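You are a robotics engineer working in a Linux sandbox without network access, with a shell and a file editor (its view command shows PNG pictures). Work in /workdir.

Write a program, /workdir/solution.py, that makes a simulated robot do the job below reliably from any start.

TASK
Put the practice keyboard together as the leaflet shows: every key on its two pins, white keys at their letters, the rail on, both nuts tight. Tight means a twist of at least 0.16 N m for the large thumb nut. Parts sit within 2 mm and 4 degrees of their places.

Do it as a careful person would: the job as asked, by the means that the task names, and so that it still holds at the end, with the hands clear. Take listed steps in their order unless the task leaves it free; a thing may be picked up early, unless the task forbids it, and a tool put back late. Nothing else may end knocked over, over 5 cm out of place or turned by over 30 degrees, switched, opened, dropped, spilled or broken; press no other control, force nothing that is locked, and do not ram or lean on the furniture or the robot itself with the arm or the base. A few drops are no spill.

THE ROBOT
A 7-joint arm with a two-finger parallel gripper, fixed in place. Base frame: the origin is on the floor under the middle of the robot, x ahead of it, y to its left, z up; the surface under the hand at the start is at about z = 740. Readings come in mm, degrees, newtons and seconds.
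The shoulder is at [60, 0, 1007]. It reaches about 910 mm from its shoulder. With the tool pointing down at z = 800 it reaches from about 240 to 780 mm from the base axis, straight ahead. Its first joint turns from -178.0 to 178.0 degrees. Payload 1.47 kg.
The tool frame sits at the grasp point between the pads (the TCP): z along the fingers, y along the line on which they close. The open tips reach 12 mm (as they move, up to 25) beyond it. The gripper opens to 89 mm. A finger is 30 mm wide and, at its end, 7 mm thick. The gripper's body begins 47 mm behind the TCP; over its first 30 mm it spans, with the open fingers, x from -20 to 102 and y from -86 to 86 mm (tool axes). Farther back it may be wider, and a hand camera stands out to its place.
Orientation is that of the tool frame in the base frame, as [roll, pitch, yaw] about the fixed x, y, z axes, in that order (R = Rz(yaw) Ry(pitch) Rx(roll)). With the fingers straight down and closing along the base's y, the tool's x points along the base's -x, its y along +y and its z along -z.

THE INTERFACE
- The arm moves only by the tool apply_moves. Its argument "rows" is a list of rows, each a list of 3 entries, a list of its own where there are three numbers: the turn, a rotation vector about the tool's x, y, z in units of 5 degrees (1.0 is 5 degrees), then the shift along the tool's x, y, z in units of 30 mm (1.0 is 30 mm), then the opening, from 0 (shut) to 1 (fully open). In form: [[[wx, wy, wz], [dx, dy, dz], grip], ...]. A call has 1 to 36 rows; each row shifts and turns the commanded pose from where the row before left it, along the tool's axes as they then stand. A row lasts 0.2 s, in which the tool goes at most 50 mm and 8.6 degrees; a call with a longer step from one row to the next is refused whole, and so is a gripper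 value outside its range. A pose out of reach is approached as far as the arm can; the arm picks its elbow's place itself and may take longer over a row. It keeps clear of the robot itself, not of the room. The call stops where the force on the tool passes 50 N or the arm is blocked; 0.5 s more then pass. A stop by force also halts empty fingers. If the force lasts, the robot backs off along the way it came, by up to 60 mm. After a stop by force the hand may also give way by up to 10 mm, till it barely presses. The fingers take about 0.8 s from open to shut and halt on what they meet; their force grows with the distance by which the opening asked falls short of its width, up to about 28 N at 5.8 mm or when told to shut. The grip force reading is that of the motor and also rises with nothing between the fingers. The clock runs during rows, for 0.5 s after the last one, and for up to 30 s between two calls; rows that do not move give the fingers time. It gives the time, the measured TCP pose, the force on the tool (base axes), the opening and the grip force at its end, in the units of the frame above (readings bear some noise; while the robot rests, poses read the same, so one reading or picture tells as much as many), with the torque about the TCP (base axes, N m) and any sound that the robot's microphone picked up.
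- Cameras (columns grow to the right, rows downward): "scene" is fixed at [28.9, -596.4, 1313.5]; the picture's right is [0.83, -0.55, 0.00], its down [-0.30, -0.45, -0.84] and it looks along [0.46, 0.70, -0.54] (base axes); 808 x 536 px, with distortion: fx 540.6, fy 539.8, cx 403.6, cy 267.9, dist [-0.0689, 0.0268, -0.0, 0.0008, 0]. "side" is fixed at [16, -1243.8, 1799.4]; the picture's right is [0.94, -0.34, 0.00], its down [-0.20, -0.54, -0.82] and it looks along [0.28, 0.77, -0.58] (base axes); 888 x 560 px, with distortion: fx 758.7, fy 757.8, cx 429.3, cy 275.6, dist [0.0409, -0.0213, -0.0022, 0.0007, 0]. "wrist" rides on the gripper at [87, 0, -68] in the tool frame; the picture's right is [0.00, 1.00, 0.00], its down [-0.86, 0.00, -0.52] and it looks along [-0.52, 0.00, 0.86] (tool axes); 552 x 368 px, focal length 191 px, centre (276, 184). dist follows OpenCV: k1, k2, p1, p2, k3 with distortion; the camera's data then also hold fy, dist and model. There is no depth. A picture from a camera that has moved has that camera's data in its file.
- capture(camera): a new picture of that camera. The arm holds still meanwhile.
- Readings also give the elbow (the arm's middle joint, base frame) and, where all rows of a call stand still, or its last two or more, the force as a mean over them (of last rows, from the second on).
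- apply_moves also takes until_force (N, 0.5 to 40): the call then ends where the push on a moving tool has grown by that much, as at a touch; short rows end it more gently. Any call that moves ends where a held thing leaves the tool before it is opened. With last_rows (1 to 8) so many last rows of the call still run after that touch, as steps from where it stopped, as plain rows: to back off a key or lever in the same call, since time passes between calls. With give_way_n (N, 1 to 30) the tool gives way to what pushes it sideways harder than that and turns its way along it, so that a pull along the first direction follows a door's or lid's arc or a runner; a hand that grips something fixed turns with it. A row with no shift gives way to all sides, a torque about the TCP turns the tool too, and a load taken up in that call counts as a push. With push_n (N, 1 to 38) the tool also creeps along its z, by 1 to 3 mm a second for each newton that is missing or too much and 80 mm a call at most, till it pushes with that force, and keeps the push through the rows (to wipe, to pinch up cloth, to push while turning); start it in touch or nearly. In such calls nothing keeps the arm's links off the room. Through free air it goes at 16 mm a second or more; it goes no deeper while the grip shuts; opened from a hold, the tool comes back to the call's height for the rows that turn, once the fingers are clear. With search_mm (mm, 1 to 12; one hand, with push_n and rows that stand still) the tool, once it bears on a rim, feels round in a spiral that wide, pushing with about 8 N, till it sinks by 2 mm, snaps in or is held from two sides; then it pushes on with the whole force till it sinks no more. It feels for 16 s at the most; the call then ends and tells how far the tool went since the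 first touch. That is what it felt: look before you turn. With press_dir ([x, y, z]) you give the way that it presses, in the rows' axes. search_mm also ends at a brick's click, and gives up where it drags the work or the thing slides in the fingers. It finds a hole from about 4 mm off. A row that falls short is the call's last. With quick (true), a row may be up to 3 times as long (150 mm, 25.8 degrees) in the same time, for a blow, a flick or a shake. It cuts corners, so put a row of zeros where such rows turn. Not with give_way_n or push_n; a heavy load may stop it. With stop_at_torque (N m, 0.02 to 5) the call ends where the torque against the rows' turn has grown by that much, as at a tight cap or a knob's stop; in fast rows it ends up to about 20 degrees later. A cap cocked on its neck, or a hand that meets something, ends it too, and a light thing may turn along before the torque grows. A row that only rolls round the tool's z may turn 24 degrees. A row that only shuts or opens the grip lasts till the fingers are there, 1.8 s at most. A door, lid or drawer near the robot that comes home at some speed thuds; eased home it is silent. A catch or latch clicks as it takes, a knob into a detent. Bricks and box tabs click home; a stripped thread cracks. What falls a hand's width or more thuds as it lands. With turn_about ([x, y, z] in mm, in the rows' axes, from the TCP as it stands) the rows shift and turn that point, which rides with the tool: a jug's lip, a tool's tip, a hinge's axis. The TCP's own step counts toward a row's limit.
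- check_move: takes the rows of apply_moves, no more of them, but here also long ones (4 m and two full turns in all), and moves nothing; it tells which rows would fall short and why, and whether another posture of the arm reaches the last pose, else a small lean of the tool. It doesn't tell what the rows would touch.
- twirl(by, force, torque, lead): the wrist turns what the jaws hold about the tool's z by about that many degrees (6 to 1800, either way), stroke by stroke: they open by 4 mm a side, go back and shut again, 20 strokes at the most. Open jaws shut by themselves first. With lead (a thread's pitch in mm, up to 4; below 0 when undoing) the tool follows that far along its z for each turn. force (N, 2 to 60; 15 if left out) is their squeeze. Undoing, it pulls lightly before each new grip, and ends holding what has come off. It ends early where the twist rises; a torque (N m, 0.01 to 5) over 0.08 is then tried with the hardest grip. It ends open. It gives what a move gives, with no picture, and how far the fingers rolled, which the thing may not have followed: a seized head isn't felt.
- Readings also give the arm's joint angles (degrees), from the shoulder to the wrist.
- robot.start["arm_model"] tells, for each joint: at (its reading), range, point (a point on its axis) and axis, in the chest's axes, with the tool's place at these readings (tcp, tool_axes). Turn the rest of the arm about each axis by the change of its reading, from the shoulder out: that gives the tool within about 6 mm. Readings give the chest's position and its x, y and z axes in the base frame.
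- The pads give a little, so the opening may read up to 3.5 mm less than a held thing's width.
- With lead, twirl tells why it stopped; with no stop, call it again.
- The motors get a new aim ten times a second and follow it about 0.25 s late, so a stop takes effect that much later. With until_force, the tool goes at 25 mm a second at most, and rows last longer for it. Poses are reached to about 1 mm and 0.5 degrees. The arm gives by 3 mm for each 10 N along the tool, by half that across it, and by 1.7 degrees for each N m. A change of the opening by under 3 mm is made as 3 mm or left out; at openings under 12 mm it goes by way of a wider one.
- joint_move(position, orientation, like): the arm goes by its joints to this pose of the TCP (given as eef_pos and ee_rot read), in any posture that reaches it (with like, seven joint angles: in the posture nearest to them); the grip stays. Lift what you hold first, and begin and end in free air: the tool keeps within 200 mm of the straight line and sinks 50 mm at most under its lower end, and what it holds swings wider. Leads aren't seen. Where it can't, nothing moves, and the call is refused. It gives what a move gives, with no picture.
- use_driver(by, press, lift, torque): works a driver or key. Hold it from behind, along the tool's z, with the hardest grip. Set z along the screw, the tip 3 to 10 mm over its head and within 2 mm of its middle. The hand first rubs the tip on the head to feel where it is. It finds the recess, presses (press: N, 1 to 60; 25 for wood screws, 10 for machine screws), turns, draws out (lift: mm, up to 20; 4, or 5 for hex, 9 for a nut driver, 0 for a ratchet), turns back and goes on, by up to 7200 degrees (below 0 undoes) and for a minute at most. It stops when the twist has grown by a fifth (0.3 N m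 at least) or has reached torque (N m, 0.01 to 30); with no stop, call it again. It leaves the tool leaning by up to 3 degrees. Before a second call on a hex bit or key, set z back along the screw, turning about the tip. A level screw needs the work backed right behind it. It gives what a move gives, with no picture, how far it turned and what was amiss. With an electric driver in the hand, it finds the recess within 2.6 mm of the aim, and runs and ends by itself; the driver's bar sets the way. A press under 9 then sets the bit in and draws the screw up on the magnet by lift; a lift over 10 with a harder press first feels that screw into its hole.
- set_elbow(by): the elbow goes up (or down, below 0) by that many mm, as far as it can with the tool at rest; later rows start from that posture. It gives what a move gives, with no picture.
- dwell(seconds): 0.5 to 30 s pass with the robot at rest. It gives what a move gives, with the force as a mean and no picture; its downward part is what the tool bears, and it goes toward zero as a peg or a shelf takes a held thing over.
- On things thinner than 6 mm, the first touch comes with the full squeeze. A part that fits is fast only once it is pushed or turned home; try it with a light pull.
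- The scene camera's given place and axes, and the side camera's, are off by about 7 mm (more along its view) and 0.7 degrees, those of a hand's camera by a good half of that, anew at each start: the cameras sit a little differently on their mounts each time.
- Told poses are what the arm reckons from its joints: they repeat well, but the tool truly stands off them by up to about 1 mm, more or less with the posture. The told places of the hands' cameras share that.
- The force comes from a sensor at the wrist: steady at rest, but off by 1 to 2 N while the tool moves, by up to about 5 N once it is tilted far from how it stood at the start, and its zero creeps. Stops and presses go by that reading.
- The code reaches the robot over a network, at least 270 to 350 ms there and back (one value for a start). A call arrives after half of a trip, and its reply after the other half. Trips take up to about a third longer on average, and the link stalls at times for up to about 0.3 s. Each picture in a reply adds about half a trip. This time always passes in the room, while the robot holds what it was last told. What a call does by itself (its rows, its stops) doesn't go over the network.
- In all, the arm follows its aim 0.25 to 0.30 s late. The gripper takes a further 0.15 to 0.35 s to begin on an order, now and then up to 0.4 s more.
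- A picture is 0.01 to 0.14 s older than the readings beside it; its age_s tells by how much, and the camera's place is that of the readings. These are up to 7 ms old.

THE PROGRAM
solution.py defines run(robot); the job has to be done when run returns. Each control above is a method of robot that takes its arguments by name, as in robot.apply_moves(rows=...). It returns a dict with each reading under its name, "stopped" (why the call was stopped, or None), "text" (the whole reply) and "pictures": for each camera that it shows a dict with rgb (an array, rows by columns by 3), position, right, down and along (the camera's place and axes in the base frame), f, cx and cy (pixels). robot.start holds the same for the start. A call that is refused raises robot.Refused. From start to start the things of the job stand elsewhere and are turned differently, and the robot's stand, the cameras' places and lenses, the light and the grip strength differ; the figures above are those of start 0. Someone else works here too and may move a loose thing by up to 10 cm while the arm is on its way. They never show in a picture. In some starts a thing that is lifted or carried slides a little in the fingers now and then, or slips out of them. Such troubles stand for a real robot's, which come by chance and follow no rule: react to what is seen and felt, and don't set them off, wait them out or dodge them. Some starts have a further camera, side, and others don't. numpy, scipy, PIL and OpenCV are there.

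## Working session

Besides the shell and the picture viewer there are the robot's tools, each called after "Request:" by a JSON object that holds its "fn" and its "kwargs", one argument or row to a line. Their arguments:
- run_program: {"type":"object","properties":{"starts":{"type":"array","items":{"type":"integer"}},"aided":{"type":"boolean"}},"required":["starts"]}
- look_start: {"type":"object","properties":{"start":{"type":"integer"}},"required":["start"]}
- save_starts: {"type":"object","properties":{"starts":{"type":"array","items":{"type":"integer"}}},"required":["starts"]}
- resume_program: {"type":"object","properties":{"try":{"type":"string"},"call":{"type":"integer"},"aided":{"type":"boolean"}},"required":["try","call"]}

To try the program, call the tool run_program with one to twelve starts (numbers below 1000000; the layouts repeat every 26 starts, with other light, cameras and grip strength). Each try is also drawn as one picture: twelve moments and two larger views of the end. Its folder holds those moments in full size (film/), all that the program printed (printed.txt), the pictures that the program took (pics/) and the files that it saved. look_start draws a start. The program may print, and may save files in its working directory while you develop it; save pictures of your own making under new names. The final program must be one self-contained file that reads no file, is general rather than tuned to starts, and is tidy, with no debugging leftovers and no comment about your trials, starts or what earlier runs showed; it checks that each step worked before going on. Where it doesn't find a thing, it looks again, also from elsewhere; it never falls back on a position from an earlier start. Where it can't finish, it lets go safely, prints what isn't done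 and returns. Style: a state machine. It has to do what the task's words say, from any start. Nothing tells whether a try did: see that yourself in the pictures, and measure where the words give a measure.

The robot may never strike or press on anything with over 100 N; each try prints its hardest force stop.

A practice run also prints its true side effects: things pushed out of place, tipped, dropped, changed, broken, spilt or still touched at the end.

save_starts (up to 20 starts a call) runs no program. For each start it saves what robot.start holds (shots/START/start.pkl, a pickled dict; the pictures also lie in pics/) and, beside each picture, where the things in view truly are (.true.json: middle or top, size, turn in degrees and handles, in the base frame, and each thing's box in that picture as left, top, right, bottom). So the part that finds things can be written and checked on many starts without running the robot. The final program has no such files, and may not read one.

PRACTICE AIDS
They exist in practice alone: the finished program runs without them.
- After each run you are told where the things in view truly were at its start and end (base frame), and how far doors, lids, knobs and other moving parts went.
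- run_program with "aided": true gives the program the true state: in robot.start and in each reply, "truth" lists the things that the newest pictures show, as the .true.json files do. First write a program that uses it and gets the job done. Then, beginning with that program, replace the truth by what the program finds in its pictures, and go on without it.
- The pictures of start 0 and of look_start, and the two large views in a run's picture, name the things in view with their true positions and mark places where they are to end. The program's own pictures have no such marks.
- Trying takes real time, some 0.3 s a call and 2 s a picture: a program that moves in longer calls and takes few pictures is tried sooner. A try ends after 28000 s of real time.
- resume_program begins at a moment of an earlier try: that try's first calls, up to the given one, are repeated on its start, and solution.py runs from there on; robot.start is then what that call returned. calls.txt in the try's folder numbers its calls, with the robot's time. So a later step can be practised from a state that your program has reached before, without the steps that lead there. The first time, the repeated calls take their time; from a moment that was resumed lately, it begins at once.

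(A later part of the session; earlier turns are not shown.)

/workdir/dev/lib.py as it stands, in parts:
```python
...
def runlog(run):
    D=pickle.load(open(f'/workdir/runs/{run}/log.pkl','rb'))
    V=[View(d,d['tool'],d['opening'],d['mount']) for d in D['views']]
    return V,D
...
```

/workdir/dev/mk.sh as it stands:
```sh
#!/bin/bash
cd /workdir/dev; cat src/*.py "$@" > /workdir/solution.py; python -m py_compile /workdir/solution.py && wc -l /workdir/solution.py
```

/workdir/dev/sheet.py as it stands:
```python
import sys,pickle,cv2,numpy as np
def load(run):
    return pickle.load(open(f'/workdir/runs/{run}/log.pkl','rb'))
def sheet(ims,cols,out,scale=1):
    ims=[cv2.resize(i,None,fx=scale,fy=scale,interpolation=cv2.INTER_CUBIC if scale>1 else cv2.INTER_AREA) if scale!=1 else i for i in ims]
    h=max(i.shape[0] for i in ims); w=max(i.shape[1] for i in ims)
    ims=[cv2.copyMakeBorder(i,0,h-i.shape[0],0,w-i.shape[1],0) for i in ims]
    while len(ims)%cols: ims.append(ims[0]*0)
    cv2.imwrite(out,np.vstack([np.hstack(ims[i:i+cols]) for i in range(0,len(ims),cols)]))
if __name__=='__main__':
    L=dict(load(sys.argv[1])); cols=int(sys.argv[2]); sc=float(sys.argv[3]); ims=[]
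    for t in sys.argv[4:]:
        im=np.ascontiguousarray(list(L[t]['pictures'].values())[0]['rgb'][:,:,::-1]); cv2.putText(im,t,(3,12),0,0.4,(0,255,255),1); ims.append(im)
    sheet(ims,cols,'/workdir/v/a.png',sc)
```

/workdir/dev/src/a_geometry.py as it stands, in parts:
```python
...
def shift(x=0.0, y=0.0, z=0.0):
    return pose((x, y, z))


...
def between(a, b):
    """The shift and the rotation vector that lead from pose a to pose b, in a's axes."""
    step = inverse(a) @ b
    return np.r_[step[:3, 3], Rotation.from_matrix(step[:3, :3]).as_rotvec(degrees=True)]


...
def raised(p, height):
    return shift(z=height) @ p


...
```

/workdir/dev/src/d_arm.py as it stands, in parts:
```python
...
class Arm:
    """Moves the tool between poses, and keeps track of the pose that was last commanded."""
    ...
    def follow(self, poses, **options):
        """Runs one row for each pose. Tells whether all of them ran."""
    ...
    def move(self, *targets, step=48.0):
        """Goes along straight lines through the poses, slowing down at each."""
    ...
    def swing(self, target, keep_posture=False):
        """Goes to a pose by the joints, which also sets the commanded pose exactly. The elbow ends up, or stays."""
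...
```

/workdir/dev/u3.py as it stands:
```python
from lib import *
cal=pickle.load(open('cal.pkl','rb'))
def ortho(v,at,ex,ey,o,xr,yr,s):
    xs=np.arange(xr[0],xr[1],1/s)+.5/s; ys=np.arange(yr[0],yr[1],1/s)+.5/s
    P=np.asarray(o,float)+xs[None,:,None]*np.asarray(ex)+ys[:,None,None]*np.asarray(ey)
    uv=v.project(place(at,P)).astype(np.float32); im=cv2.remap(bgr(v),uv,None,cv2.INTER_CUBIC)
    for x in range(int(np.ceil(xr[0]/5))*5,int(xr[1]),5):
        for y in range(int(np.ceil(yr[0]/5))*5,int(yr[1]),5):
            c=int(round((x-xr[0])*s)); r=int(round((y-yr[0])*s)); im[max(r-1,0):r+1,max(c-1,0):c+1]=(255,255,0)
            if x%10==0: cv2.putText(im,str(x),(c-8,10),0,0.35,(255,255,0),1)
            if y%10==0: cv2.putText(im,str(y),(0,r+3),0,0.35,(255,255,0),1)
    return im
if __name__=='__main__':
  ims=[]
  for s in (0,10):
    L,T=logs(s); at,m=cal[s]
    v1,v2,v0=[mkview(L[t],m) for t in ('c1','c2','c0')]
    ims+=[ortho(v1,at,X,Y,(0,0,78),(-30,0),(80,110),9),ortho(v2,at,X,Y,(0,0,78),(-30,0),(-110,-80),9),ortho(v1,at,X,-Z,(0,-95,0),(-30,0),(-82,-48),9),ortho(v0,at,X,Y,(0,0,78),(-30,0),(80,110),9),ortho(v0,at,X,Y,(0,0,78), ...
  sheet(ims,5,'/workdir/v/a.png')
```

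Request:
{"fn": "run_program", "kwargs": {
  "starts": [13,10,16,0],
  "aided": true
}}

```text
start 13: the program ran to its end; ended at 206 s after 116 calls; force stops 0; side effects: none; picture: runs/008_start13/film.png
truly, at the start (base frame, mm): key frame middle [467.0, 67.0, 779.0], turned -96.0 degrees; white c key middle [440.0, -182.0, 753.0], turned -87.0 degrees; black key middle [467.0, 284.0, 755.0], turned -92.0 degrees; white d key middle [394.0, 524.0, 753.0], turned -84.0 degrees; black key middle [416.0, -370.0, 755.0], turned -85.0 degrees; white e key middle [417.0, 378.0, 753.0], turned -90.0 degrees; white f key middle [501.0, -304.0, 753.0], turned -91.0 degrees; black key middle [442.0, -86.0, 755.0], turned -89.0 degrees; white g key middle [404.0, 243.0, 753.0], turned -90.0 degrees; black key middle [481.0, -231.0, 755.0], turned -84.0 degrees; white a key middle [429.0, -121.0, 753.0], turned -90.0 degrees; black key middle [396.0, 417.0, 755.0], turned -91.0 degrees; white b key middle [395.0, 338.0, 753.0], turned -90.0 degrees; key stop rail middle [627.0, 326.0, 747.0], turned -94.0 degrees; large thumb nut middle [625.0, -89.0, 746.0], turned -35.0 degrees; large thumb nut middle [614.0, -172.0, 746.0], turned -81.0 degrees
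truly, at the end (base frame, mm): key frame middle [467.0, 67.0, 779.0], turned -96.0 degrees; white c key middle [440.0, -182.0, 753.0], turned -87.0 degrees; black key middle [467.0, 284.0, 755.0], turned -92.0 degrees; white d key middle [394.0, 524.0, 753.0], turned -84.0 degrees; black key middle [416.0, -370.0, 755.0], turned -85.0 degrees; white e key middle [417.0, 378.0, 753.0], turned -90.0 degrees; white f key middle [501.0, -304.0, 753.0], turned -91.0 degrees; black key middle [442.0, -86.0, 755.0], turned -89.0 degrees; white g key middle [404.0, 243.0, 753.0], turned -90.0 degrees; black key middle [481.0, -231.0, 755.0], turned -84.0 degrees; white a key middle [429.0, -121.0, 753.0], turned -90.0 degrees; black key middle [396.0, 417.0, 755.0], turned -91.0 degrees; white b key middle [395.0, 338.0, 753.0], turned -90.0 degrees; key stop rail middle [627.0, 326.0, 747.0], turned -94.0 degrees; large thumb nut middle [625.0, -89.0, 746.0], turned -35.0 degrees; large thumb nut middle [614.0, -172.0, 746.0], turned -81.0 degrees
  0.07  0.1  -0.    0.1   0.27] 19.5
   [pic 12]
  track [-0.3   0.27 -0.04] 0.93 88 0.28
   [pic 13]
84 CHOOSE black
  grasp True [  3.    0.  -40.4   0.    0.    0. ] [  -9.77 -155.33    7.54]
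84 APPROACH black
   [pic 14]
  track [-0.16  0.31 -0.01] 1.0 96 0.9
90 PICK black
  down True [ 0.15 -0.04 -0.1  -0.1   0.1  -0.07] 19.2
   [pic 15]
  track [-0.01  0.04 -0.07] 0.82 78 0.28
   [pic 16]
102 CHOOSE black
  grasp True [  3.    0.  -40.4   0.    0.    0. ] [ -10.06 -155.21    7.54]
102 APPROACH black
   [pic 17]
  track [-0.09 -0.04  0.03] 1.0 96 1.0
107 PICK black
  down True [-0.16  0.16  0.2   0.1  -0.   -0.02] 19.5
   [pic 18]
  track [-0.37  0.06  0.03] 0.91 86 0.28
   [pic 19]
119 CHOOSE black
  grasp True [  3.    0.  -40.4   0.    0.    0. ] [  -9.8  -155.07    7.49]
119 APPROACH black
   [pic 20]
  track [-0.31  0.08  0.03] 1.0 96 1.0
124 PICK black
  down True [ 0.1  -0.2   0.2   0.   -0.1   0.22] 19.5
   [pic 21]
  track [ 0.05  0.06 -0.07] 0.86 82 0.27
   [pic 22]
136 CHOOSE black
  grasp True [  3.    0.  -40.4   0.    0.    0. ] [ -10.09 -155.09    7.57]
136 APPROACH black
   [pic 23]
  track [ 0.09 -0.12 -0.08] 1.0 96 1.0
142 PICK black
  down True [-0.03 -0.19  0.2   0.   -0.1   0.09] 19.2
   [pic 24]
  track [-0.15  0.23 -0.02] 0.86 82 0.25
   [pic 25]
154 CHOOSE black
  grasp True [  3.    0.  -40.4   0.    0.    0. ] [  -9.96 -155.16    7.56]
154 APPROACH black
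   [pic 26]
  track [-0.11  0.13 -0.04] 1.0 96 1.0
159 PICK black
  down True [0.25 0.08 0.   0.1  0.   0.02] 19.5
   [pic 27]
  track [ 0.12 -0.06 -0.06] 0.86 82 0.28
   [pic 28]
171 CHOOSE black
  grasp True [  3.    0.  -40.4   0.    0.    0. ] [  -9.9  -155.4     7.54]
171 APPROACH black
   [pic 29]
  track [-0.05  0.32 -0.09] 1.0 96 1.0
177 PICK black
  down True [-0.43  0.11  0.1   0.1  -0.   -0.15] 19.2
   [pic 30]
  track [-0.19  0.06  0.14] 0.81 77 0.27
   [pic 31]
188 CHOOSE black
  grasp True [  3.    0.  -40.4   0.    0.    0. ] [  -9.84 -155.18    7.53]
188 APPROACH black
   [pic 32]
  track [-0.17  0.17  0.03] 1.0 96 1.0
194 PICK black
  down True [ 0.21 -0.32 -0.2  -0.1   0.1   0.05] 19.5
   [pic 33]
  track [ 0.09  0.08 -0.07] 0.83 79 0.27
   [pic 34]
206 CHOOSE black
206 RETREAT black
Not done: black key
Not done: black key
Not done: black key
Not done: black key
Not done: black key
Not done: C key
Not done: D key
Not done: E key
Not done: F key
Not done: G key
Not done: A key
Not done: B key
Not done: rail
Not done: nut
Not done: nut
.
.
.
.
.
.
.
.
.
.
.
.

start 10: the program ran to its end; ended at 354 s after 200 calls; force stops 0; side effects: none; picture: runs/008_start10/film.png
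truly, at the start (base frame, mm): key frame middle [504.0, 110.0, 779.0], turned -90.0 degrees; white c key middle [491.0, -129.0, 753.0], turned -90.0 degrees; black key middle [501.0, 315.0, 755.0], turned -90.0 degrees; white d key middle [479.0, 541.0, 753.0], turned -92.0 degrees; black key middle [431.0, -330.0, 755.0], turned -85.0 degrees; white e key middle [477.0, 433.0, 753.0], turned -92.0 degrees; white f key middle [465.0, -258.0, 753.0], turned -92.0 degrees; black key middle [478.0, -30.0, 755.0], turned -88.0 degrees; white g key middle [467.0, 272.0, 753.0], turned -86.0 degrees; black key middle [439.0, -190.0, 755.0], turned -76.0 degrees; white a key middle [476.0, -79.0, 753.0], turned -88.0 degrees; black key middle [447.0, 486.0, 755.0], turned -91.0 degrees; white b key middle [476.0, 364.0, 753.0], turned -92.0 degrees; key stop rail middle [678.0, 386.0, 747.0], turned -92.0 degrees; large thumb nut middle [698.0, 0.0, 746.0], turned -121.0 degrees; large thumb nut middle [802.0, -38.0, 746.0], turned -95.0 degrees
truly, at the end (base frame, mm): key frame middle [504.0, 110.0, 779.0], turned -90.0 degrees; white c key middle [491.0, -129.0, 753.0], turned -90.0 degrees; black key middle [532.0, 172.0, 791.0], turned -89.0 degrees; white d key middle [479.0, 541.0, 753.0], turned -92.0 degrees; black key middle [532.0, 75.0, 783.0], turned -90.0 degrees; white e key middle [477.0, 433.0, 753.0], turned -92.0 degrees; white f key middle [465.0, -258.0, 753.0], turned -92.0 degrees; black key middle [478.0, -30.0, 755.0], turned -88.0 degrees; white g key middle [467.0, 272.0, 753.0], turned -86.0 degrees; black key middle [532.0, 144.0, 783.0], turned -90.0 degrees; white a key middle [476.0, -79.0, 753.0], turned -88.0 degrees; black key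 middle [532.0, 102.0, 783.0], turned -90.0 degrees; white b key middle [476.0, 364.0, 753.0], turned -92.0 degrees; key stop rail middle [678.0, 386.0, 747.0], turned -92.0 degrees; large thumb nut middle [698.0, 0.0, 746.0], turned -121.0 degrees; large thumb nut middle [802.0, -38.0, 746.0], turned -95.0 degrees
ack [ 1.24 -0.27  0.03] 0.99 95 0.88
215 PICK black
  down True [ 0.18  0.43  0.1  -0.1  -0.1   0.14] 19.6
   [pic 35]
  track [ 1.17 -0.25 -0.02] 0.78 74 0.28
   [pic 36]
227 CHOOSE black
  grasp False [-30.    0.  -28.4   0.    0.    0. ] [ -27.69 -140.82    1.75]
227 APPROACH black
   [pic 37]
  track [ 0.49  0.   -0.07] 0.98 94 0.9
233 PICK black
  down True [-0.08 -0.1  -0.1  -0.2  -0.1   0.04] 19.6
   [pic 38]
  track [ 0.97  0.14 -0.01] 0.77 73 0.32
   [pic 39]
245 CHOOSE black
  grasp False [-30.    0.  -28.4   0.    0.    0. ] [ -27.42 -140.94    1.72]
245 APPROACH black
   [pic 40]
  track [ 0.3   0.38 -0.06] 1.0 96 0.9
251 PICK black
  down True [-0.05 -0.04  0.2   0.1   0.    0.02] 19.6
   [pic 41]
  track [ 1.03 -0.15  0.02] 0.79 75 0.32
   [pic 42]
263 CHOOSE black
  grasp False [-30.    0.  -28.4   0.    0.    0. ] [ -27.54 -140.92    1.76]
263 APPROACH black
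   [pic 43]
  track [ 0.42  0.17 -0.08] 1.0 96 0.9
269 PICK black
  down True [ 0.15 -0.12 -0.2   0.1   0.1   0.04] 19.2
   [pic 44]
  track [ 1.3   0.01 -0.01] 0.78 74 0.33
   [pic 45]
281 CHOOSE black
  grasp False [-30.    0.  -28.4   0.    0.    0. ] [ -27.21 -140.97    1.7 ]
281 APPROACH black
   [pic 46]
  track [ 0.13  0.17 -0.03] 1.0 96 0.9
287 PICK black
  down True [-0.19  0.11 -0.3   0.   -0.1   0.03] 18.8
   [pic 47]
  track [ 0.9   0.04 -0.  ] 0.78 74 0.33
   [pic 48]
299 CHOOSE black
  grasp False [-30.    0.  -28.4   0.    0.    0. ] [ -27.49 -140.96    1.63]
299 APPROACH black
   [pic 49]
  track [0.29 0.1  0.06] 1.0 96 0.9
305 PICK black
  down True [ 0.32 -0.03 -0.3   0.1  -0.1  -0.06] 19.6
   [pic 50]
  track [ 1.13  0.24 -0.01] 0.79 75 0.32
   [pic 51]
317 CHOOSE black
  grasp False [-30.    0.  -28.4   0.    0.    0. ] [ -27.34 -141.01    1.75]
317 APPROACH black
   [pic 52]
  track [ 0.22  0.39 -0.11] 1.0 96 0.9
323 PICK black
  down True [-0.34 -0.09  0.4  -0.1  -0.1   0.1 ] 19.2
   [pic 53]
  track [ 0.67 -0.02  0.03] 0.78 74 0.3
   [pic 54]
335 CHOOSE black
  grasp False [-30.    0.  -28.4   0.    0.    0. ] [ -27.26 -141.01    1.66]
335 APPROACH black
   [pic 55]
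  track [0.12 0.12 0.05] 1.0 96 0.9
342 PICK black
  down True [-0.13  0.01 -0.2   0.1   0.    0.16] 18.8
   [pic 56]
  track [ 1.07  0.07 -0.05] 0.78 74 0.32
   [pic 57]
353 CHOOSE black
353 RETREAT black
Not done: black key
Not done: C key
Not done: D key
Not done: E key
Not done: F key
Not done: G key
Not done: A key
Not done: B key
Not done: rail
Not done: nut
Not done: nut
.
.
.
.
.
.
.
.
.
.
.
.

start 16: the program ran to its end; ended at 215 s after 116 calls; force stops 0; side effects: none; picture: runs/008_start16/film.png
truly, at the start (base frame, mm): key frame middle [415.0, 9.0, 779.0], turned -90.0 degrees; white c key middle [399.0, -228.0, 753.0], turned -89.0 degrees; black key middle [444.0, 212.0, 755.0], turned -86.0 degrees; white d key middle [495.0, 557.0, 753.0], turned -86.0 degrees; black key middle [409.0, -429.0, 755.0], turned -99.0 degrees; white e key middle [405.0, 345.0, 753.0], turned -84.0 degrees; white f key middle [448.0, -332.0, 753.0], turned -90.0 degrees; black key middle [456.0, -129.0, 755.0], turned -89.0 degrees; white g key middle [473.0, 146.0, 753.0], turned -90.0 degrees; black key middle [414.0, -275.0, 755.0], turned -96.0 degrees; white a key middle [414.0, -179.0, 753.0], turned -89.0 degrees; black key middle [486.0, 483.0, 755.0], turned -94.0 degrees; white b key middle [402.0, 265.0, 753.0], turned -89.0 degrees; key stop rail middle [605.0, 330.0, 747.0], turned 102.0 degrees; large thumb nut middle [625.0, -168.0, 746.0], turned -28.0 degrees; large thumb nut middle [634.0, -255.0, 746.0], turned -106.0 degrees
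truly, at the end (base frame, mm): key frame middle [415.0, 9.0, 779.0], turned -90.0 degrees; white c key middle [399.0, -228.0, 753.0], turned -89.0 degrees; black key middle [444.0, 212.0, 755.0], turned -86.0 degrees; white d key middle [495.0, 557.0, 753.0], turned -86.0 degrees; black key middle [409.0, -429.0, 755.0], turned -99.0 degrees; white e key middle [405.0, 345.0, 753.0], turned -84.0 degrees; white f key middle [448.0, -332.0, 753.0], turned -90.0 degrees; black key middle [456.0, -129.0, 755.0], turned -89.0 degrees; white g key middle [473.0, 146.0, 753.0], turned -90.0 degrees; black key middle [414.0, -275.0, 755.0], turned -96.0 degrees; white a key middle [414.0, -179.0, 753.0], turned -89.0 degrees; black key middle [486.0, 483.0, 755.0], turned -94.0 degrees; white b key middle [402.0, 265.0, 753.0], turned -89.0 degrees; key stop rail middle [605.0, 330.0, 747.0], turned 102.0 degrees; large thumb nut middle [625.0, -168.0, 746.0], turned -28.0 degrees; large thumb nut middle [634.0, -255.0, 746.0], turned -106.0 degrees
  0.   -0.2  -0.    0.01] 19.7
   [pic 12]
  track [ 0.13 -0.15  0.05] 0.93 88 0.3
   [pic 13]
86 CHOOSE black
  grasp True [  3.    0.  -40.4   0.    0.    0. ] [  40.12 -138.21    0.46]
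86 APPROACH black
   [pic 14]
  track [-0.67  0.26 -0.02] 1.0 96 0.95
92 PICK black
  down True [-0.27  0.2   0.5   0.1  -0.   -0.07] 18.9
   [pic 15]
  track [-0.32 -0.03  0.01] 0.96 91 0.3
   [pic 16]
104 CHOOSE black
  grasp True [  3.    0.  -40.4   0.    0.    0. ] [  39.66 -138.14    0.45]
104 APPROACH black
   [pic 17]
  track [-0.41  0.26  0.11] 1.0 96 0.95
110 PICK black
  down True [-0.06 -0.22 -0.3   0.    0.   -0.05] 18.9
   [pic 18]
  track [ 0.15 -0.12 -0.08] 0.86 82 0.3
   [pic 19]
122 CHOOSE black
  grasp True [  3.    0.  -40.4   0.    0.    0. ] [  39.79 -138.12    0.37]
122 APPROACH black
   [pic 20]
  track [-0.25  0.11  0.02] 1.0 96 0.95
128 PICK black
  down True [-0.25 -0.25 -0.1   0.1   0.1   0.28] 19.7
   [pic 21]
  track [-0.27  0.05  0.04] 0.95 90 0.3
   [pic 22]
141 CHOOSE black
  grasp True [  3.    0.  -40.4   0.    0.    0. ] [  39.97 -137.85    0.41]
141 APPROACH black
   [pic 23]
  track [-0.65 -0.07  0.13] 1.0 96 0.95
146 PICK black
  down True [ 0.16 -0.06  0.5   0.2   0.    0.12] 19.7
   [pic 24]
  track [ 0.57 -0.05 -0.11] 0.96 91 0.3
   [pic 25]
159 CHOOSE black
  grasp True [  3.    0.  -40.4   0.    0.    0. ] [  39.73 -137.98    0.45]
159 APPROACH black
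   [pic 26]
  track [-0.7   0.17 -0.01] 1.0 96 0.95
165 PICK black
  down True [ 0.05 -0.16 -0.5  -0.1   0.2   0.22] 19.7
   [pic 27]
  track [ 0.2  -0.2  -0.03] 0.88 84 0.3
   [pic 28]
178 CHOOSE black
  grasp True [  3.    0.  -40.4   0.    0.    0. ] [  39.46 -138.19    0.37]
178 APPROACH black
   [pic 29]
  track [-0.18  0.22  0.02] 0.99 95 0.95
184 PICK black
  down True [-0.2  -0.42  0.5  -0.    0.1   0.18] 19.2
   [pic 30]
  track [-0.05  0.09  0.01] 0.96 91 0.3
   [pic 31]
196 CHOOSE black
  grasp True [  3.    0.  -40.4   0.    0.    0. ] [  39.84 -137.96    0.53]
196 APPROACH black
   [pic 32]
  track [-0.16 -0.06 -0.09] 1.0 96 0.95
202 PICK black
  down True [ 0.11 -0.17  0.1   0.1   0.1  -0.17] 19.7
   [pic 33]
  track [-0.69  0.15 -0.03] 0.96 91 0.3
   [pic 34]
214 CHOOSE black
214 RETREAT black
Not done: black key
Not done: black key
Not done: black key
Not done: black key
Not done: black key
Not done: C key
Not done: D key
Not done: E key
Not done: F key
Not done: G key
Not done: A key
Not done: B key
Not done: rail
Not done: nut
Not done: nut
.
.
.
.
.
.
.
.
.
.
.
.

start 0: the program ran to its end; ended at 535 s after 309 calls; force stops 0; side effects: none; picture: runs/008_start0/film.png
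truly, at the start (base frame, mm): key frame middle [527.0, 119.0, 779.0], turned -98.0 degrees; white c key middle [479.0, -132.0, 753.0], turned -88.0 degrees; black key middle [521.0, 317.0, 755.0], turned -88.0 degrees; white d key middle [452.0, 573.0, 753.0], turned -72.0 degrees; black key middle [461.0, -299.0, 755.0], turned -94.0 degrees; white e key middle [475.0, 436.0, 753.0], turned -90.0 degrees; white f key middle [556.0, -238.0, 753.0], turned -86.0 degrees; black key middle [468.0, -36.0, 755.0], turned -89.0 degrees; white g key middle [495.0, 277.0, 753.0], turned -89.0 degrees; black key middle [494.0, -183.0, 755.0], turned -89.0 degrees; white a key middle [451.0, -77.0, 753.0], turned -92.0 degrees; black key middle [485.0, 472.0, 755.0], turned -92.0 degrees; white b key middle [460.0, 369.0, 753.0], turned -89.0 degrees; key stop rail middle [706.0, 456.0, 747.0], turned -130.0 degrees; large thumb nut middle [632.0, -45.0, 746.0], turned 37.0 degrees; large thumb nut middle [662.0, -171.0, 746.0], turned -28.0 degrees
truly, at the end (base frame, mm): key frame middle [527.0, 119.0, 779.0], turned -98.0 degrees; white c key middle [540.0, 188.0, 781.0], turned -98.0 degrees; black key middle [560.0, 147.0, 783.0], turned -98.0 degrees; white d key middle [536.0, 164.0, 781.0], turned -98.0 degrees; black key middle [546.0, 53.0, 783.0], turned -98.0 degrees; white e key middle [533.0, 142.0, 781.0], turned -98.0 degrees; white f key middle [530.0, 118.0, 781.0], turned -98.0 degrees; black key middle [564.0, 175.0, 783.0], turned -98.0 degrees; white g key middle [495.0, 277.0, 753.0], turned -89.0 degrees; black key middle [554.0, 106.0, 783.0], turned -98.0 degrees; white a key middle [451.0, -77.0, 753.0], turned -92.0 degrees; black key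 middle [550.0, 79.0, 783.0], turned -99.0 degrees; white b key middle [460.0, 369.0, 753.0], turned -89.0 degrees; key stop rail middle [706.0, 456.0, 747.0], turned -130.0 degrees; large thumb nut middle [632.0, -45.0, 746.0], turned 37.0 degrees; large thumb nut middle [662.0, -171.0, 746.0], turned -28.0 degrees
1.0 152
  rest [-0.33 -0.08  0.43 -0.31  0.3   0.04] 1.0 152
396 CHOOSE G
  grasp True [ -2.    0.  -44.4   0.    0.    0. ] [-49.46 156.82   9.74]
396 APPROACH G
   [pic 60]
  track [ 1.71 -2.06 -0.24] 0.92 141 0.9
402 PICK G
  down True [ 0.49  0.02  0.4  -0.1   0.   -0.12] 19.2
   [pic 61]
  track [ 0.21 -0.36 -0.05] 0.75 115 0.54
   [pic 62]
414 CHOOSE G
  grasp True [ -2.    0.  -44.4   0.    0.    0. ] [-49.27 156.63   9.66]
414 APPROACH G
   [pic 63]
  track [ 0.99 -1.72 -0.13] 0.96 148 0.9
420 PICK G
  down True [ 0.26 -0.08  0.1   0.1   0.1  -0.2 ] 19.6
   [pic 64]
  track [ 0.66 -0.68 -0.05] 0.75 115 0.54
   [pic 65]
431 CHOOSE G
  grasp True [ -2.    0.  -44.4   0.    0.    0. ] [-49.29 156.58   9.67]
431 APPROACH G
   [pic 66]
  track [ 1.41 -1.61 -0.19] 0.96 148 0.9
437 PICK G
  down True [ 0.06  0.38  0.2  -0.1   0.1  -0.15] 19.2
   [pic 67]
  track [ 0.19 -0.87 -0.02] 0.77 119 0.54
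   [pic 68]
448 CHOOSE G
  grasp True [ -2.    0.  -44.4   0.    0.    0. ] [-49.16 156.38   9.67]
448 APPROACH G
   [pic 69]
  track [ 1.   -1.33 -0.2 ] 0.92 142 1.0
454 PICK G
  down True [ 0.48 -0.05  0.   -0.2   0.1  -0.16] 19.2
   [pic 70]
  track [ 0.58 -0.63  0.04] 0.75 115 0.56
   [pic 71]
466 CHOOSE G
  grasp True [ -2.    0.  -44.4   0.    0.    0. ] [-49.38 156.31   9.65]
466 APPROACH G
   [pic 72]
  track [ 0.89 -1.49 -0.14] 0.92 142 0.9
471 PICK G
  down True [-0.28  0.05 -0.4   0.2  -0.   -0.12] 19.2
   [pic 73]
  track [ 0.93 -0.31 -0.06] 0.73 113 0.53
   [pic 74]
483 CHOOSE G
  grasp True [ -2.    0.  -44.4   0.    0.    0. ] [-49.18 156.55   9.66]
483 APPROACH G
   [pic 75]
  track [ 0.95 -1.44 -0.12] 0.94 145 0.9
489 PICK G
  down True [ 0.12  0.5   0.   -0.    0.   -0.28] 18.8
   [pic 76]
  track [ 0.68 -0.82 -0.07] 0.75 115 0.53
   [pic 77]
500 CHOOSE G
  grasp True [ -2.    0.  -44.4   0.    0.    0. ] [-49.38 156.5    9.65]
500 APPROACH G
   [pic 78]
  track [ 1.36 -1.47 -0.15] 0.98 151 0.88
506 PICK G
  down True [ 0.72 -0.03  0.   -0.1   0.1  -0.13] 18.8
   [pic 79]
  track [ 0.93 -0.59 -0.01] 0.75 115 0.54
   [pic 80]
517 CHOOSE G
  grasp True [ -2.    0.  -44.4   0.    0.    0. ] [-49.23 156.56   9.68]
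517 APPROACH G
   [pic 81]
  track [ 1.05 -1.56 -0.17] 0.94 145 1.0
523 PICK G
  down True [-0.42 -0.3   0.1  -0.1   0.2  -0.12] 18.8
   [pic 82]
  track [ 0.51 -0.61 -0.03] 0.79 122 0.56
   [pic 83]
534 CHOOSE G
534 RETREAT G
Not done: G key
Not done: A key
Not done: B key
Not done: rail
Not done: nut
Not done: nut
.
.
.
.
.
.
.
.
.
.
.
.
```

```bash
cd /workdir/runs && grep -E "cal|leaflet|hand|frame|over|insert|released|rest|PUT_ON" 008_start0/printed.txt | cut -c1-150; echo; grep -E "cal|leaflet|hand|frame|over|insert|released|rest|PUT_ON" 008_start10/printed.txt | cut -c1-150 | head -32
```

```text
  cal 0.89 [-5.03 -1.31  0.66 -0.19  0.22  0.2 ] [528.34 118.5  740.  ] -8.625865477891768
  leaflet [221.  29.   9.]
82 PUT_ON black
  hand [ 0.35 -0.04  0.89 -0.06 -0.05 -0.04] 0.87 69
  frame [-0.87  0.3  -0.46  0.03  0.07  0.05] 0.86 296
  over [-0.07 -0.13 -0.15 -0.01 -0.1   0.04]
  insert True [-0.11 -0.32  0.16 -0.01  0.   -0.06] [-0.1 -0.7 -0.3] [0.04, 0.02, 0.0] 12.0
  released 17.6 [ 0.1 -0.2  0.1]
  rest [-0.61 -0.01  0.35  0.05 -0.08  0.22] 0.92 88
  rest [-1.07 -0.03 -0.12  0.09 -0.04  0.25] 1.0 96
126 PUT_ON black
  hand [ 0.64 -0.08  1.35  0.03 -0.17 -0.02] 0.81 67
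  frame [-0.17 -0.12 -0.29  0.06  0.03  0.01] 0.8 233
  over [ 0.04  0.01  0.23 -0.06 -0.18 -0.2 ]
  insert True [-0.04 -0.17  0.83 -0.16 -0.18 -0.2 ] [ 0.1 -0.3 -0.5] [0.03, 0.04, 0.0] 12.0
  released 17.2 [-0.1 -1.9  0.2]
  rest [-0.51  0.34  0.49 -0.1   0.   -0.04] 0.99 95
  rest [-0.48  0.41  0.65  0.08 -0.09 -0.05] 1.0 96
157 PUT_ON black
  hand [ 0.16 -0.09  0.92  0.11 -0.09  0.02] 0.8 67
  frame [-0.46  0.07 -0.26  0.04 -0.01  0.  ] 0.79 173
  over [ 0.46  0.06  0.55  0.05 -0.05  0.35]
  insert False [-0.03  0.03 26.56  0.05  0.04 -0.15] [ 0.  -0.1 -1.3] [0.02, 0.03, 0.0] 12.0
  hand [-0.04  0.06 -0.02  0.09  0.02 -0.01] 0.81 68
  frame [-0.5  -0.06 -0.06  0.02 -0.01  0.03] 0.8 180
  over [ 0.28  0.34 -0.27  0.15  0.07 -0.29]
  insert True [ 0.18 -0.28  0.33  0.15  0.07 -0.19] [ 0.  -0.6 -0.8] [0.06, 0.02, 0.03] 12.0
  released 17.6 [ 0.  -0.3 -0.2]
  rest [-0.52 -0.18  0.43  0.02  0.02 -0.04] 1.0 96
  rest [-0.54 -0.18  0.49  0.01  0.05 -0.03] 1.0 96
194 PUT_ON black
  hand [ 0.01 -0.05  1.    0.01  0.26  0.02] 0.92 74
  frame [ 0.16 -0.13  0.1   0.03 -0.    0.01] 0.74 149
  over [-0.12 -0.06  0.19 -0.04  0.29  0.24]
  insert True [-0.53 -0.09  0.6  -0.14  0.29  0.24] [ 0.2 -0.5 -0.8] [0.03, 0.05, -0.01] 12.0
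  released 17.2 [-0.7 -2.7  0.7]
  rest [-0.17  0.13  0.54  0.04  0.03  0.25] 1.0 96
  rest [ 0.06  0.19  0.96  0.18 -0.24  0.29] 1.0 96
226 PUT_ON black
  hand [ 0.2  -0.07  1.02  0.06 -0.11  0.05] 0.94 76
  frame [-0.17 -0.01  0.01  0.03 -0.    0.01] 0.71 124
  over [ 0.1   0.11 -0.28  0.11  0.02  0.07]
  insert False [-0.03  0.1  26.72  0.11  0.02  0.07] [ 0.2 -0.2 -1.2] [0.03, 0.06, -0.01] 12.0
  hand [ 0.01  0.02  0.01  0.04 -0.02 -0.01] 0.91 74
  frame [-0.09 -0.17  0.29  0.05 -0.01  0.01] 0.72 128
  over [-0.17  0.49  0.19  0.13  0.11  0.05]
  insert True [-0.08 -0.1   0.19  0.13  0.11  0.05] [ 0.2 -0.3 -1.2] [0.05, 0.05, -0.01] 12.0
  released 17.2 [-0.4 -2.7 -0.5]
  rest [-0.22  0.19  0.57 -0.04  0.01  0.11] 0.99 95
  rest [-0.11  0.23  0.85  0.04 -0.23  0.14] 1.0 96
282 PUT_ON C
  hand [-1.07  0.01 -3.53  0.18  2.75  0.08] 0.98 140
  frame [-0.51  0.37 -0.33  0.02  0.02 -0.02] 0.89 112
  over [ 0.27 -0.37 -0.56  0.13  0.05  0.15]
  insert False [ 0.48  0.09 20.34  0.13  0.05  0.15] [ 0.   0.  -1.3] [-0.01, 0.03, -0.01] 12.0
  hand [-0.14 -0.09 -0.05 -0.03  0.24 -0.08] 0.97 139
  frame [-0.72  0.17 -0.1   0.01  0.06 -0.  ] 0.85 115
  over [-0.01  0.09  0.18  0.11  0.25  0.05]
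  insert False [ 0.53  0.1  20.07  0.01  0.25  0.04] [ 0.3  0.  -1.1] [0.0, 0.05, 0.0] 12.0
  hand [-0.04 -0.06  0.04 -0.1   0.15  0.01] 0.98 141
  frame [-0.51  0.23 -0.05 -0.    0.04 -0.03] 0.85 116
  over [ 0.13 -0.27 -0.68 -0.28  0.02  0.07]
  insert True [-0.06 -0.3  -0.47 -0.28  0.02  0.07] [-0.3 -0.4 -0.8] [0.03, 0.0, 0.0] 12.0
  released 17.2 [-0.2 -0.2 -0.3]
  rest [-0.8  -0.14  0.3  -0.    0.3  -0.13] 0.95 145
  rest [-1.   -0.15 -0.1   0.03  0.61 -0.15] 1.0 153
326 PUT_ON D
  hand [ 0.21 -0.02  1.27  0.26  0.17  0.05] 0.97 137
  frame [-0.4  -0.07  0.06  0.02  0.05 -0.08] 0.84 108
  over [-0.47  0.06 -0.13 -0.18  0.24  0.25]
  insert True [ 0.15 -0.28  0.47 -0.18  0.04  0.15] [ 1.3 -1.3  0.4] [-0.05, -0.04, -0.02] 12.0
  released 17.2 [-0.1  0.2  0.2]
  rest [-0.58 -0.43  0.19  0.05  0.25 -0.12] 1.0 150
  rest [-0.75 -0.49 -0.1  -0.06  0.41 -0.14] 1.0 150
356 PUT_ON E
  hand [-0.03 -0.07  1.31  0.17  0.21 -0.05] 0.99 131
  frame [-0.13  0.18  0.11 -0.05  0.02 -0.  ] 0.82 97
  over [ 0.4   0.15  0.37  0.   -0.18  0.08]
  insert True [-0.1  -0.52 -0.12  0.   -0.08  0.08] [-0.2  0.1 -1. ] [0.01, 0.02, 0.0] 12.0
  released 17.2 [ 0.   0.1 -0.3]
  rest [-0.05  0.28  0.52  0.    0.06  0.08] 0.97 147
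  rest [-0.03  0.33  0.66  0.12  0.02  0.08] 0.97 148
386 PUT_ON F
  hand [ 0.32 -0.11  1.38  0.1  -0.01  0.06] 0.96 135
  frame [-0.07  0.02 -0.26 -0.04 -0.01 -0.  ] 0.81 88
  over [ 0.38 -0.02 -0.4   0.01  0.03  0.  ]
  insert True [-0.07 -0.15  0.21 -0.09  0.13  0.  ] [-0.2 -0.5 -1.1] [0.04, 0.03, 0.0] 12.0
  released 17.2 [ 0.  -0.2 -0.6]
  rest [-0.32 -0.02  0.44 -0.13  0.24  0.04] 1.0 152
  rest [-0.33 -0.08  0.43 -0.31  0.3   0.04] 1.0 152

  cal 0.89 [ 2.31 -5.78 -2.77 -0.06  0.1  -0.48] [504.12 110.75 740.  ] 0.2599548729451303
  leaflet [240. 105.   2.]
87 PUT_ON black
  hand [ 0.31 -0.02  0.79  0.15 -0.04  0.13] 0.86 71
  frame [ 0.23 -0.22  0.2   0.02 -0.02 -0.1 ] 0.84 313
  over [-0.56  0.02 -0.01  0.04 -0.04 -0.13]
  insert False [-0.36  0.02 26.29  0.04 -0.04 -0.13] [-0.2 -0.3  0. ] [0.02, 0.01, 0.01] 12.4
  hand [ 0.02  0.05  0.01  0.14 -0.   -0.02] 0.84 70
  frame [ 0.19 -0.22  0.53 -0.02 -0.02 -0.07] 0.83 313
  over [-0.07  0.14  0.1   0.21 -0.05 -0.17]
  insert False [-0.18  0.12 25.8   0.21 -0.05 -0.17] [-0.1 -0.1 -0.3] [0.01, 0.02, 0.01] 12.4
  hand [ 0.03  0.04  0.04  0.05 -0.03 -0.04] 0.87 71
  frame [ 0.34 -0.17  0.33 -0.02 -0.01 -0.08] 0.84 314
  over [-0.1   0.23  0.06  0.26 -0.08 -0.21]
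  insert False [-0.21  0.11 26.26  0.26 -0.08 -0.21] [-0.2 -0.2 -0.4] [-0.01, 0.0, 0.02] 12.4
  released 17.6 [-0.2 -0.1  0.2]
  rest [-0.45  0.31  0.12 -0.09 -0.19  0.57] 0.66 63
  rest [-0.56 -0.07  8.1  -0.03  1.26  1.04] 0.98 94
129 PUT_ON black
  hand [ 0.09 -0.02  0.67 -0.11  0.09  0.09] 0.93 76
  frame [ 0.18  0.12  0.19 -0.05  0.06 -0.03] 0.8 262
  over [-0.05  0.23 -0.04  0.05  0.11 -0.04]
  insert True [-0.45  0.13 -0.44  0.05  0.11 -0.04] [ 0.   0.1 -0.2] [-0.03, 0.01, 0.01] 12.0
  released 17.2 [-1.3 -2.1  0.7]
  rest [-0.48  0.23  0.41 -0.06 -0.1  -0.02] 1.0 96
  rest [-0.26  0.23  0.81  0.   -0.42 -0.02] 1.0 96
160 PUT_ON black
  hand [ 0.18  0.06  1.07 -0.13  0.09  0.01] 0.84 70
  frame [ 0.23 -0.41  0.01 -0.06  0.05 -0.02] 0.7 174
  over [ 0.1   0.32 -0.01  0.04 -0.08 -0.02]
  insert True [-0.5   0.52  0.29  0.04 -0.08 -0.02] [ 0.  -0.1 -0.1] [0.01, 0.01, 0.01] 12.0
  released 17.6 [0.  0.  0.5]
```

```bash
cd /workdir/runs && sed -n 1,3p 008_start10/calls.txt | cut -c1-200; sed -n 42,66p 008_start10/calls.txt | cut -c1-220
```

```text
1 3.8 s joint_move
2 4.1 s capture
3 7.8 s apply_moves
42 92.5 s apply_moves
43 92.8 s capture
44 94.1 s joint_move
45 96.1 s apply_moves
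46 96.5 s capture
47 98.2 s apply_moves
48 98.5 s capture
49 99.8 s joint_move
50 101.9 s apply_moves
51 102.2 s capture
52 103.9 s apply_moves
53 105.8 s apply_moves
54 107.7 s apply_moves
55 109.5 s apply_moves
56 109.8 s capture
57 113.9 s apply_moves
58 115.5 s joint_move
59 115.9 s capture
60 117.5 s apply_moves
61 118.6 s joint_move
62 120.9 s apply_moves
63 121.2 s capture
64 123.1 s apply_moves
65 128.6 s apply_moves
66 128.9 s capture
```

```bash
cd /workdir/dev && sed -n 38,42p ../runs/008_start10/calls.txt; cat > x1.py <<'E'

np.set_printoptions(precision=2, suppress=True, linewidth=170)
def log(*a): pass
def run(robot):
    arm = Arm(robot); arm.asked = 0; T0 = arm.tool
    print(robot.start['text'][:300])
    z0 = 66
    for dx, dy in ((0, 0), (0.8, 0), (-0.8, 0), (0, .8), (0, -.8)):
        S = T0 @ shift(dx, dy); arm.swing(S, True); o = []
        arm.follow([S @ shift(z=4)])
        for d in np.arange(5, 15.1, 1.0):
            arm.follow([S @ shift(z=d), S @ shift(z=d)])
            b = between(T0, arm.tool); f = arm.force
            o.append(f'z{z0 - b[2]:.1f}({b[0]:.1f},{b[1]:.1f}) f{f[0]:.1f},{f[1]:.1f},{f[2]:.1f}')
            if f[2] > 12: break
        print(dx, dy, ' | '.join(o))
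        arm.move(S, step=8)
E
./mk.sh x1.py
```

```text
38 87.0 s capture
39 88.2 s joint_move
40 90.2 s apply_moves
41 90.8 s capture
42 92.5 s apply_moves
1110 /workdir/solution.py
```

Request:
{"fn": "resume_program", "kwargs": {
  "try": "008_start10",
  "call": 44,
  "aided": true
}}

```text
start 10: the program ran to its end; ended at 178 s after 66 calls; force stops 0; side effects: octave cs is still touched; picture: runs/009_start10/film.png
truly, at the start (base frame, mm): key frame middle [504.0, 110.0, 779.0], turned -90.0 degrees; white c key middle [491.0, -129.0, 753.0], turned -90.0 degrees; black key middle [501.0, 315.0, 755.0], turned -90.0 degrees; white d key middle [479.0, 541.0, 753.0], turned -92.0 degrees; black key middle [431.0, -330.0, 755.0], turned -85.0 degrees; white e key middle [477.0, 433.0, 753.0], turned -92.0 degrees; white f key middle [465.0, -258.0, 753.0], turned -92.0 degrees; black key middle [478.0, -30.0, 755.0], turned -88.0 degrees; white g key middle [467.0, 272.0, 753.0], turned -86.0 degrees; black key middle [439.0, -190.0, 755.0], turned -76.0 degrees; white a key middle [476.0, -79.0, 753.0], turned -88.0 degrees; black key middle [447.0, 486.0, 755.0], turned -91.0 degrees; white b key middle [476.0, 364.0, 753.0], turned -92.0 degrees; key stop rail middle [678.0, 386.0, 747.0], turned -92.0 degrees; large thumb nut middle [698.0, 0.0, 746.0], turned -121.0 degrees; large thumb nut middle [802.0, -38.0, 746.0], turned -95.0 degrees
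truly, at the end (base frame, mm): key frame middle [504.0, 110.0, 779.0], turned -90.0 degrees; white c key middle [491.0, -129.0, 753.0], turned -90.0 degrees; black key middle [533.0, 173.0, 815.0], turned -90.0 degrees; white d key middle [479.0, 541.0, 753.0], turned -92.0 degrees; black key middle [431.0, -330.0, 755.0], turned -85.0 degrees; white e key middle [477.0, 433.0, 753.0], turned -92.0 degrees; white f key middle [465.0, -258.0, 753.0], turned -92.0 degrees; black key middle [478.0, -30.0, 755.0], turned -88.0 degrees; white g key middle [467.0, 272.0, 753.0], turned -86.0 degrees; black key middle [439.0, -190.0, 755.0], turned -76.0 degrees; white a key middle [476.0, -79.0, 753.0], turned -88.0 degrees; black key middle [447.0, 486.0, 755.0], turned -91.0 degrees; white b key middle [476.0, 364.0, 753.0], turned -92.0 degrees; key stop rail middle [678.0, 386.0, 747.0], turned -92.0 degrees; large thumb nut middle [698.0, 0.0, 746.0], turned -121.0 degrees; large thumb nut middle [802.0, -38.0, 746.0], turned -95.0 degrees
clock: 94.1
eef_pos: [534.3, 172.3, 846.3]
ee_rot: [179.9, 0.0, -0.1]
contact_force: [0.0, 0.0, -0.4]
torque: [0.01, 0.0, 0.01]
opening: 12.4
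grip_force: 27.8
joint angles: [23.4, 15.4, -3.6, 118.6, 1.2, 46.0, 19.2]
elbow: [179.1, 48.1, 1275.2]
chest position: [-0.2, 0.1, 1006.9]
chest axes: [[1.0, 
0 0 z60.6(0.3,0.1) f0.0,0.0,-0.2 | z60.7(0.3,0.1) f-0.1,0.0,-0.2 | z59.3(0.4,0.1) f0.0,0.0,-0.1 | z58.0(0.4,-0.0) f-0.5,-0.2,0.4 | z57.8(0.3,0.1) f-1.1,-0.5,2.6 | z55.8(-0.6,0.3) f-0.2,-0.3,-0.2 | z55.1(-0.2,0.3) f-0.2,-0.2,-0.1 | z53.9(-0.3,0.4) f-0.2,-0.1,-0.2 | z52.5(-0.2,0.3) f-0.2,-0.1,-0.1 | z52.5(-0.2,0.2) f-0.1,0.0,-0.2 | z51.2(-0.1,0.6) f-0.3,-0.1,0.0
0.8 0 z61.7(1.0,0.2) f0.0,-0.1,-0.3 | z59.9(0.6,0.2) f-0.1,-0.1,-0.2 | z59.2(1.0,-0.0) f0.2,-0.2,0.9 | z59.2(1.1,-0.0) f-0.3,-0.2,3.0 | z59.2(1.1,-0.1) f-1.2,-0.7,4.7 | z59.2(1.2,-0.1) f-1.9,-0.7,6.7 | z59.2(1.3,-0.1) f-3.5,-1.4,10.3 | z59.2(1.5,-0.2) f-5.7,-2.3,15.8
-0.8 0 z60.8(-0.9,-0.4) f0.0,0.0,-0.3 | z59.5(-0.8,-0.3) f0.1,0.2,-0.2 | z58.3(-0.9,-0.4) f0.0,0.0,-0.1 | z58.5(-0.9,-0.4) f0.0,0.0,0.0 | z57.7(-0.5,0.1) f0.4,-1.0,1.0 | z55.8(-0.9,0.3) f0.0,-0.4,0.2 | z55.5(-1.0,0.3) f-0.1,-0.2,-0.2 | z54.3(-0.9,0.3) f0.0,0.0,-0.2 | z53.1(-1.1,0.4) f0.0,0.1,-0.2 | z51.6(-1.0,0.2) f0.0,0.1,-0.2 | z50.4(-0.9,0.4) f0.0,0.0,-0.2
0 0.8 z60.4(-0.2,1.1) f0.0,0.0,-0.2 | z60.5(-0.2,1.1) f0.1,0.0,-0.2 | z59.2(0.0,1.1) f0.0,0.0,-0.3 | z58.0(0.0,1.0) f-0.1,0.1,-0.2 | z57.0(-0.4,0.8) f-0.5,0.4,0.0 | z55.6(-0.1,1.0) f-0.1,0.3,0.1 | z55.3(-0.1,1.0) f0.0,0.2,0.0 | z54.0(-0.2,0.9) f0.1,0.2,-0.3 | z52.9(-0.3,0.9) f0.1,0.3,-0.1 | z51.8(-0.3,0.8) f0.1,0.3,-0.1 | z51.8(-0.3,0.8) f0.0,0.2,-0.2
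0 -0.8 z60.5(-0.0,-0.6) f0.0,-0.1,-0.3 | z59.5(-0.4,-0.7) f-0.2,-0.1,-0.4 | z59.1(-0.3,-0.7) f0.0,0.0,-0.2 | z58.3(0.2,-0.4) f0.1,-0.9,0.7 | z57.8(0.1,-0.1) f-0.3,-1.2,2.0 | z57.6(0.2,-0.3) f-1.6,-3.0,5.1 | z57.6(0.1,-0.3) f-1.7,-3.0,5.1 | z57.6(-0.0,-0.2) f-1.3,-2.4,6.1 | z57.5(0.1,-0.2) f-4.0,-4.0,10.6 | z57.3(0.1,-0.3) f-6.4,-4.7,16.0
```

```bash
cd /workdir/dev && cat > x1.py <<'E'

np.set_printoptions(precision=2, suppress=True, linewidth=170)
def log(*a): pass
def run(robot):
    arm = Arm(robot); arm.asked = 0; T0 = arm.tool
    for dx, dy, push, w in ((0.8, 0, 6, 2), (0, -.8, 6, 2), (1.5, -1.2, 6, 3), (0.8, 0, 3, 2), (-2, 2, 8, 3)):
        S = T0 @ shift(dx, dy); arm.swing(S, True); arm.follow([S @ shift(z=5)]); t0 = arm.reading['clock']
        r = arm.reading = robot.apply_moves(rows=[[[0, 0, 0], [0, 0, 0], 0]] * 3, push_n=push, search_mm=w)
        print(dx, dy, push, between(T0, arm.tool), arm.force, r['torque'], f"{r['clock'] - t0:.1f}s", r['stopped'], '|', [l for l in r['text'].split('\n') if ':' not in l[:18]])
        arm.aim = arm.tool
        arm.move(raised(arm.aim, T0[2, 3] - arm.aim[2, 3]), step=8)
    print(r['text'])
E
./mk.sh x1.py
```

```text
1105 /workdir/solution.py
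```

Request:
{"fn": "resume_program", "kwargs": {
  "try": "008_start10",
  "call": 44,
  "aided": true
}}

```text
start 10: the program ran to its end; ended at 158 s after 20 calls; force stops 0; side effects: octave cs is still touched; picture: runs/010_start10/film.png
truly, at the start (base frame, mm): key frame middle [504.0, 110.0, 779.0], turned -90.0 degrees; white c key middle [491.0, -129.0, 753.0], turned -90.0 degrees; black key middle [501.0, 315.0, 755.0], turned -90.0 degrees; white d key middle [479.0, 541.0, 753.0], turned -92.0 degrees; black key middle [431.0, -330.0, 755.0], turned -85.0 degrees; white e key middle [477.0, 433.0, 753.0], turned -92.0 degrees; white f key middle [465.0, -258.0, 753.0], turned -92.0 degrees; black key middle [478.0, -30.0, 755.0], turned -88.0 degrees; white g key middle [467.0, 272.0, 753.0], turned -86.0 degrees; black key middle [439.0, -190.0, 755.0], turned -76.0 degrees; white a key middle [476.0, -79.0, 753.0], turned -88.0 degrees; black key middle [447.0, 486.0, 755.0], turned -91.0 degrees; white b key middle [476.0, 364.0, 753.0], turned -92.0 degrees; key stop rail middle [678.0, 386.0, 747.0], turned -92.0 degrees; large thumb nut middle [698.0, 0.0, 746.0], turned -121.0 degrees; large thumb nut middle [802.0, -38.0, 746.0], turned -95.0 degrees
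truly, at the end (base frame, mm): key frame middle [504.0, 110.0, 779.0], turned -90.0 degrees; white c key middle [491.0, -129.0, 753.0], turned -90.0 degrees; black key middle [533.0, 172.0, 821.0], turned -90.0 degrees; white d key middle [479.0, 541.0, 753.0], turned -92.0 degrees; black key middle [431.0, -330.0, 755.0], turned -85.0 degrees; white e key middle [477.0, 433.0, 753.0], turned -92.0 degrees; white f key middle [465.0, -258.0, 753.0], turned -92.0 degrees; black key middle [478.0, -30.0, 755.0], turned -88.0 degrees; white g key middle [467.0, 272.0, 753.0], turned -86.0 degrees; black key middle [439.0, -190.0, 755.0], turned -76.0 degrees; white a key middle [476.0, -79.0, 753.0], turned -88.0 degrees; black key middle [447.0, 486.0, 755.0], turned -91.0 degrees; white b key middle [476.0, 364.0, 753.0], turned -92.0 degrees; key stop rail middle [678.0, 386.0, 747.0], turned -92.0 degrees; keyboard leaflet middle [839.0, 217.0, 873.0], turned -88.0 degrees
0.8 0 6 [-0.5   0.14 37.6  -0.3  -0.1  -0.4 ] [-0.5 -0.2  1. ] [-0.02, -0.08, -0.01] 5.4s stopped in row 3: it sank and bears again, or is held from two sides; the commanded pose is now the measured one | ["joints allow a turn about the tool's z of: [190.0, -230.0]", 'the tool went since the first touch: [-0.9, -0.4, -30.0]']
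0 -0.8 6 [-0.2   0.33 37.6  -0.3  -0.1  -0.2 ] [-0.2 -0.4  1.4] [0.0, 0.04, 0.0] 5.3s stopped in row 3: it sank and bears again, or is held from two sides; the commanded pose is now the measured one | ["joints allow a turn about the tool's z of: [190.0, -230.0]", 'the tool went since the first touch: [-0.5, -0.7, -29.8]']
1.5 -1.2 6 [-0.7   0.34 37.7  -0.2   0.4   0.  ] [-0.4  0.3  1. ] [0.01, 0.03, 0.01] 8.6s stopped in row 3: it sank and bears again, or is held from two sides; the commanded pose is now the measured one | ["joints allow a turn about the tool's z of: [190.0, -230.0]", 'the tool went since the first touch: [-3.0, -1.8, -31.0]']
0.8 0 3 [-0.8   0.64 37.5   0.1   0.2   0.  ] [0.  0.1 1.1] [0.0, 0.04, 0.0] 8.6s stopped in row 3: it sank and bears again, or is held from two sides; the commanded pose is now the measured one | ["joints allow a turn about the tool's z of: [190.0, -230.0]", 'the tool went since the first touch: [-1.9, -0.6, -30.9]']
-2 2 8 [-0.2   0.13 37.5  -0.5  -0.1  -0.  ] [-0.4 -0.2  1.3] [0.02, 0.03, 0.0] 10.8s stopped in row 3: it sank and bears again, or is held from two sides; the commanded pose is now the measured one | ["joints allow a turn about the tool's z of: [190.0, -230.0]", 'the tool went since the first touch: [0.6, 0.6, 0.0]']
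clock: 154.7
eef_pos: [534.1, 172.1, 808.8]
ee_rot: [179.4, 0.1, -0.1]
contact_force: [-0.4, -0.2, 1.3]
mean force: [1.04, 1.7, 5.28]
torque: [0.02, 0.03, 0.0]
opening: 12.0
grip_force: 27.6
joint angles: [22.6, 19.6, -2.5, 119.8, 0.5, 40.9, 19.8]
elbow: [197.0, 55.0, 1265.0]
joints allow a turn about the tool's z of: [190.0, -230.0]
the tool went since the first touch: [0.6, 0.6, 0.0]
chest position: [-0.2, 0.1, 1006.9]
chest axes: [[1.0, 0.0, 0.0], [0.0, 1.0, 0.0], [0.0, 0.0, 1.0]]
stopped in row 3: it sank and bears again, or is held from two sides; the commanded pose is now the measured one
```

```bash
cd /workdir/dev && cat > w6.py <<'E'
from lib import *
from u3 import ortho
V,D=runlog('008_start0')
v=V[61]; print(v.opening)
a=ortho(v,v.tool,Y,Z,(12,0,0),(-70,70),(-65,35),6)
v=V[7]; print(v.opening)
b=ortho(v,v.tool,Y,Z,(12,0,0),(20,110),(-65,35),6)
g=lambda im:(255*(im/255.)**.55).astype(np.uint8)
sheet([g(a),g(b)],2,'/workdir/v/a.png')
E
python w6.py
```

```text
19.2
88.8
```

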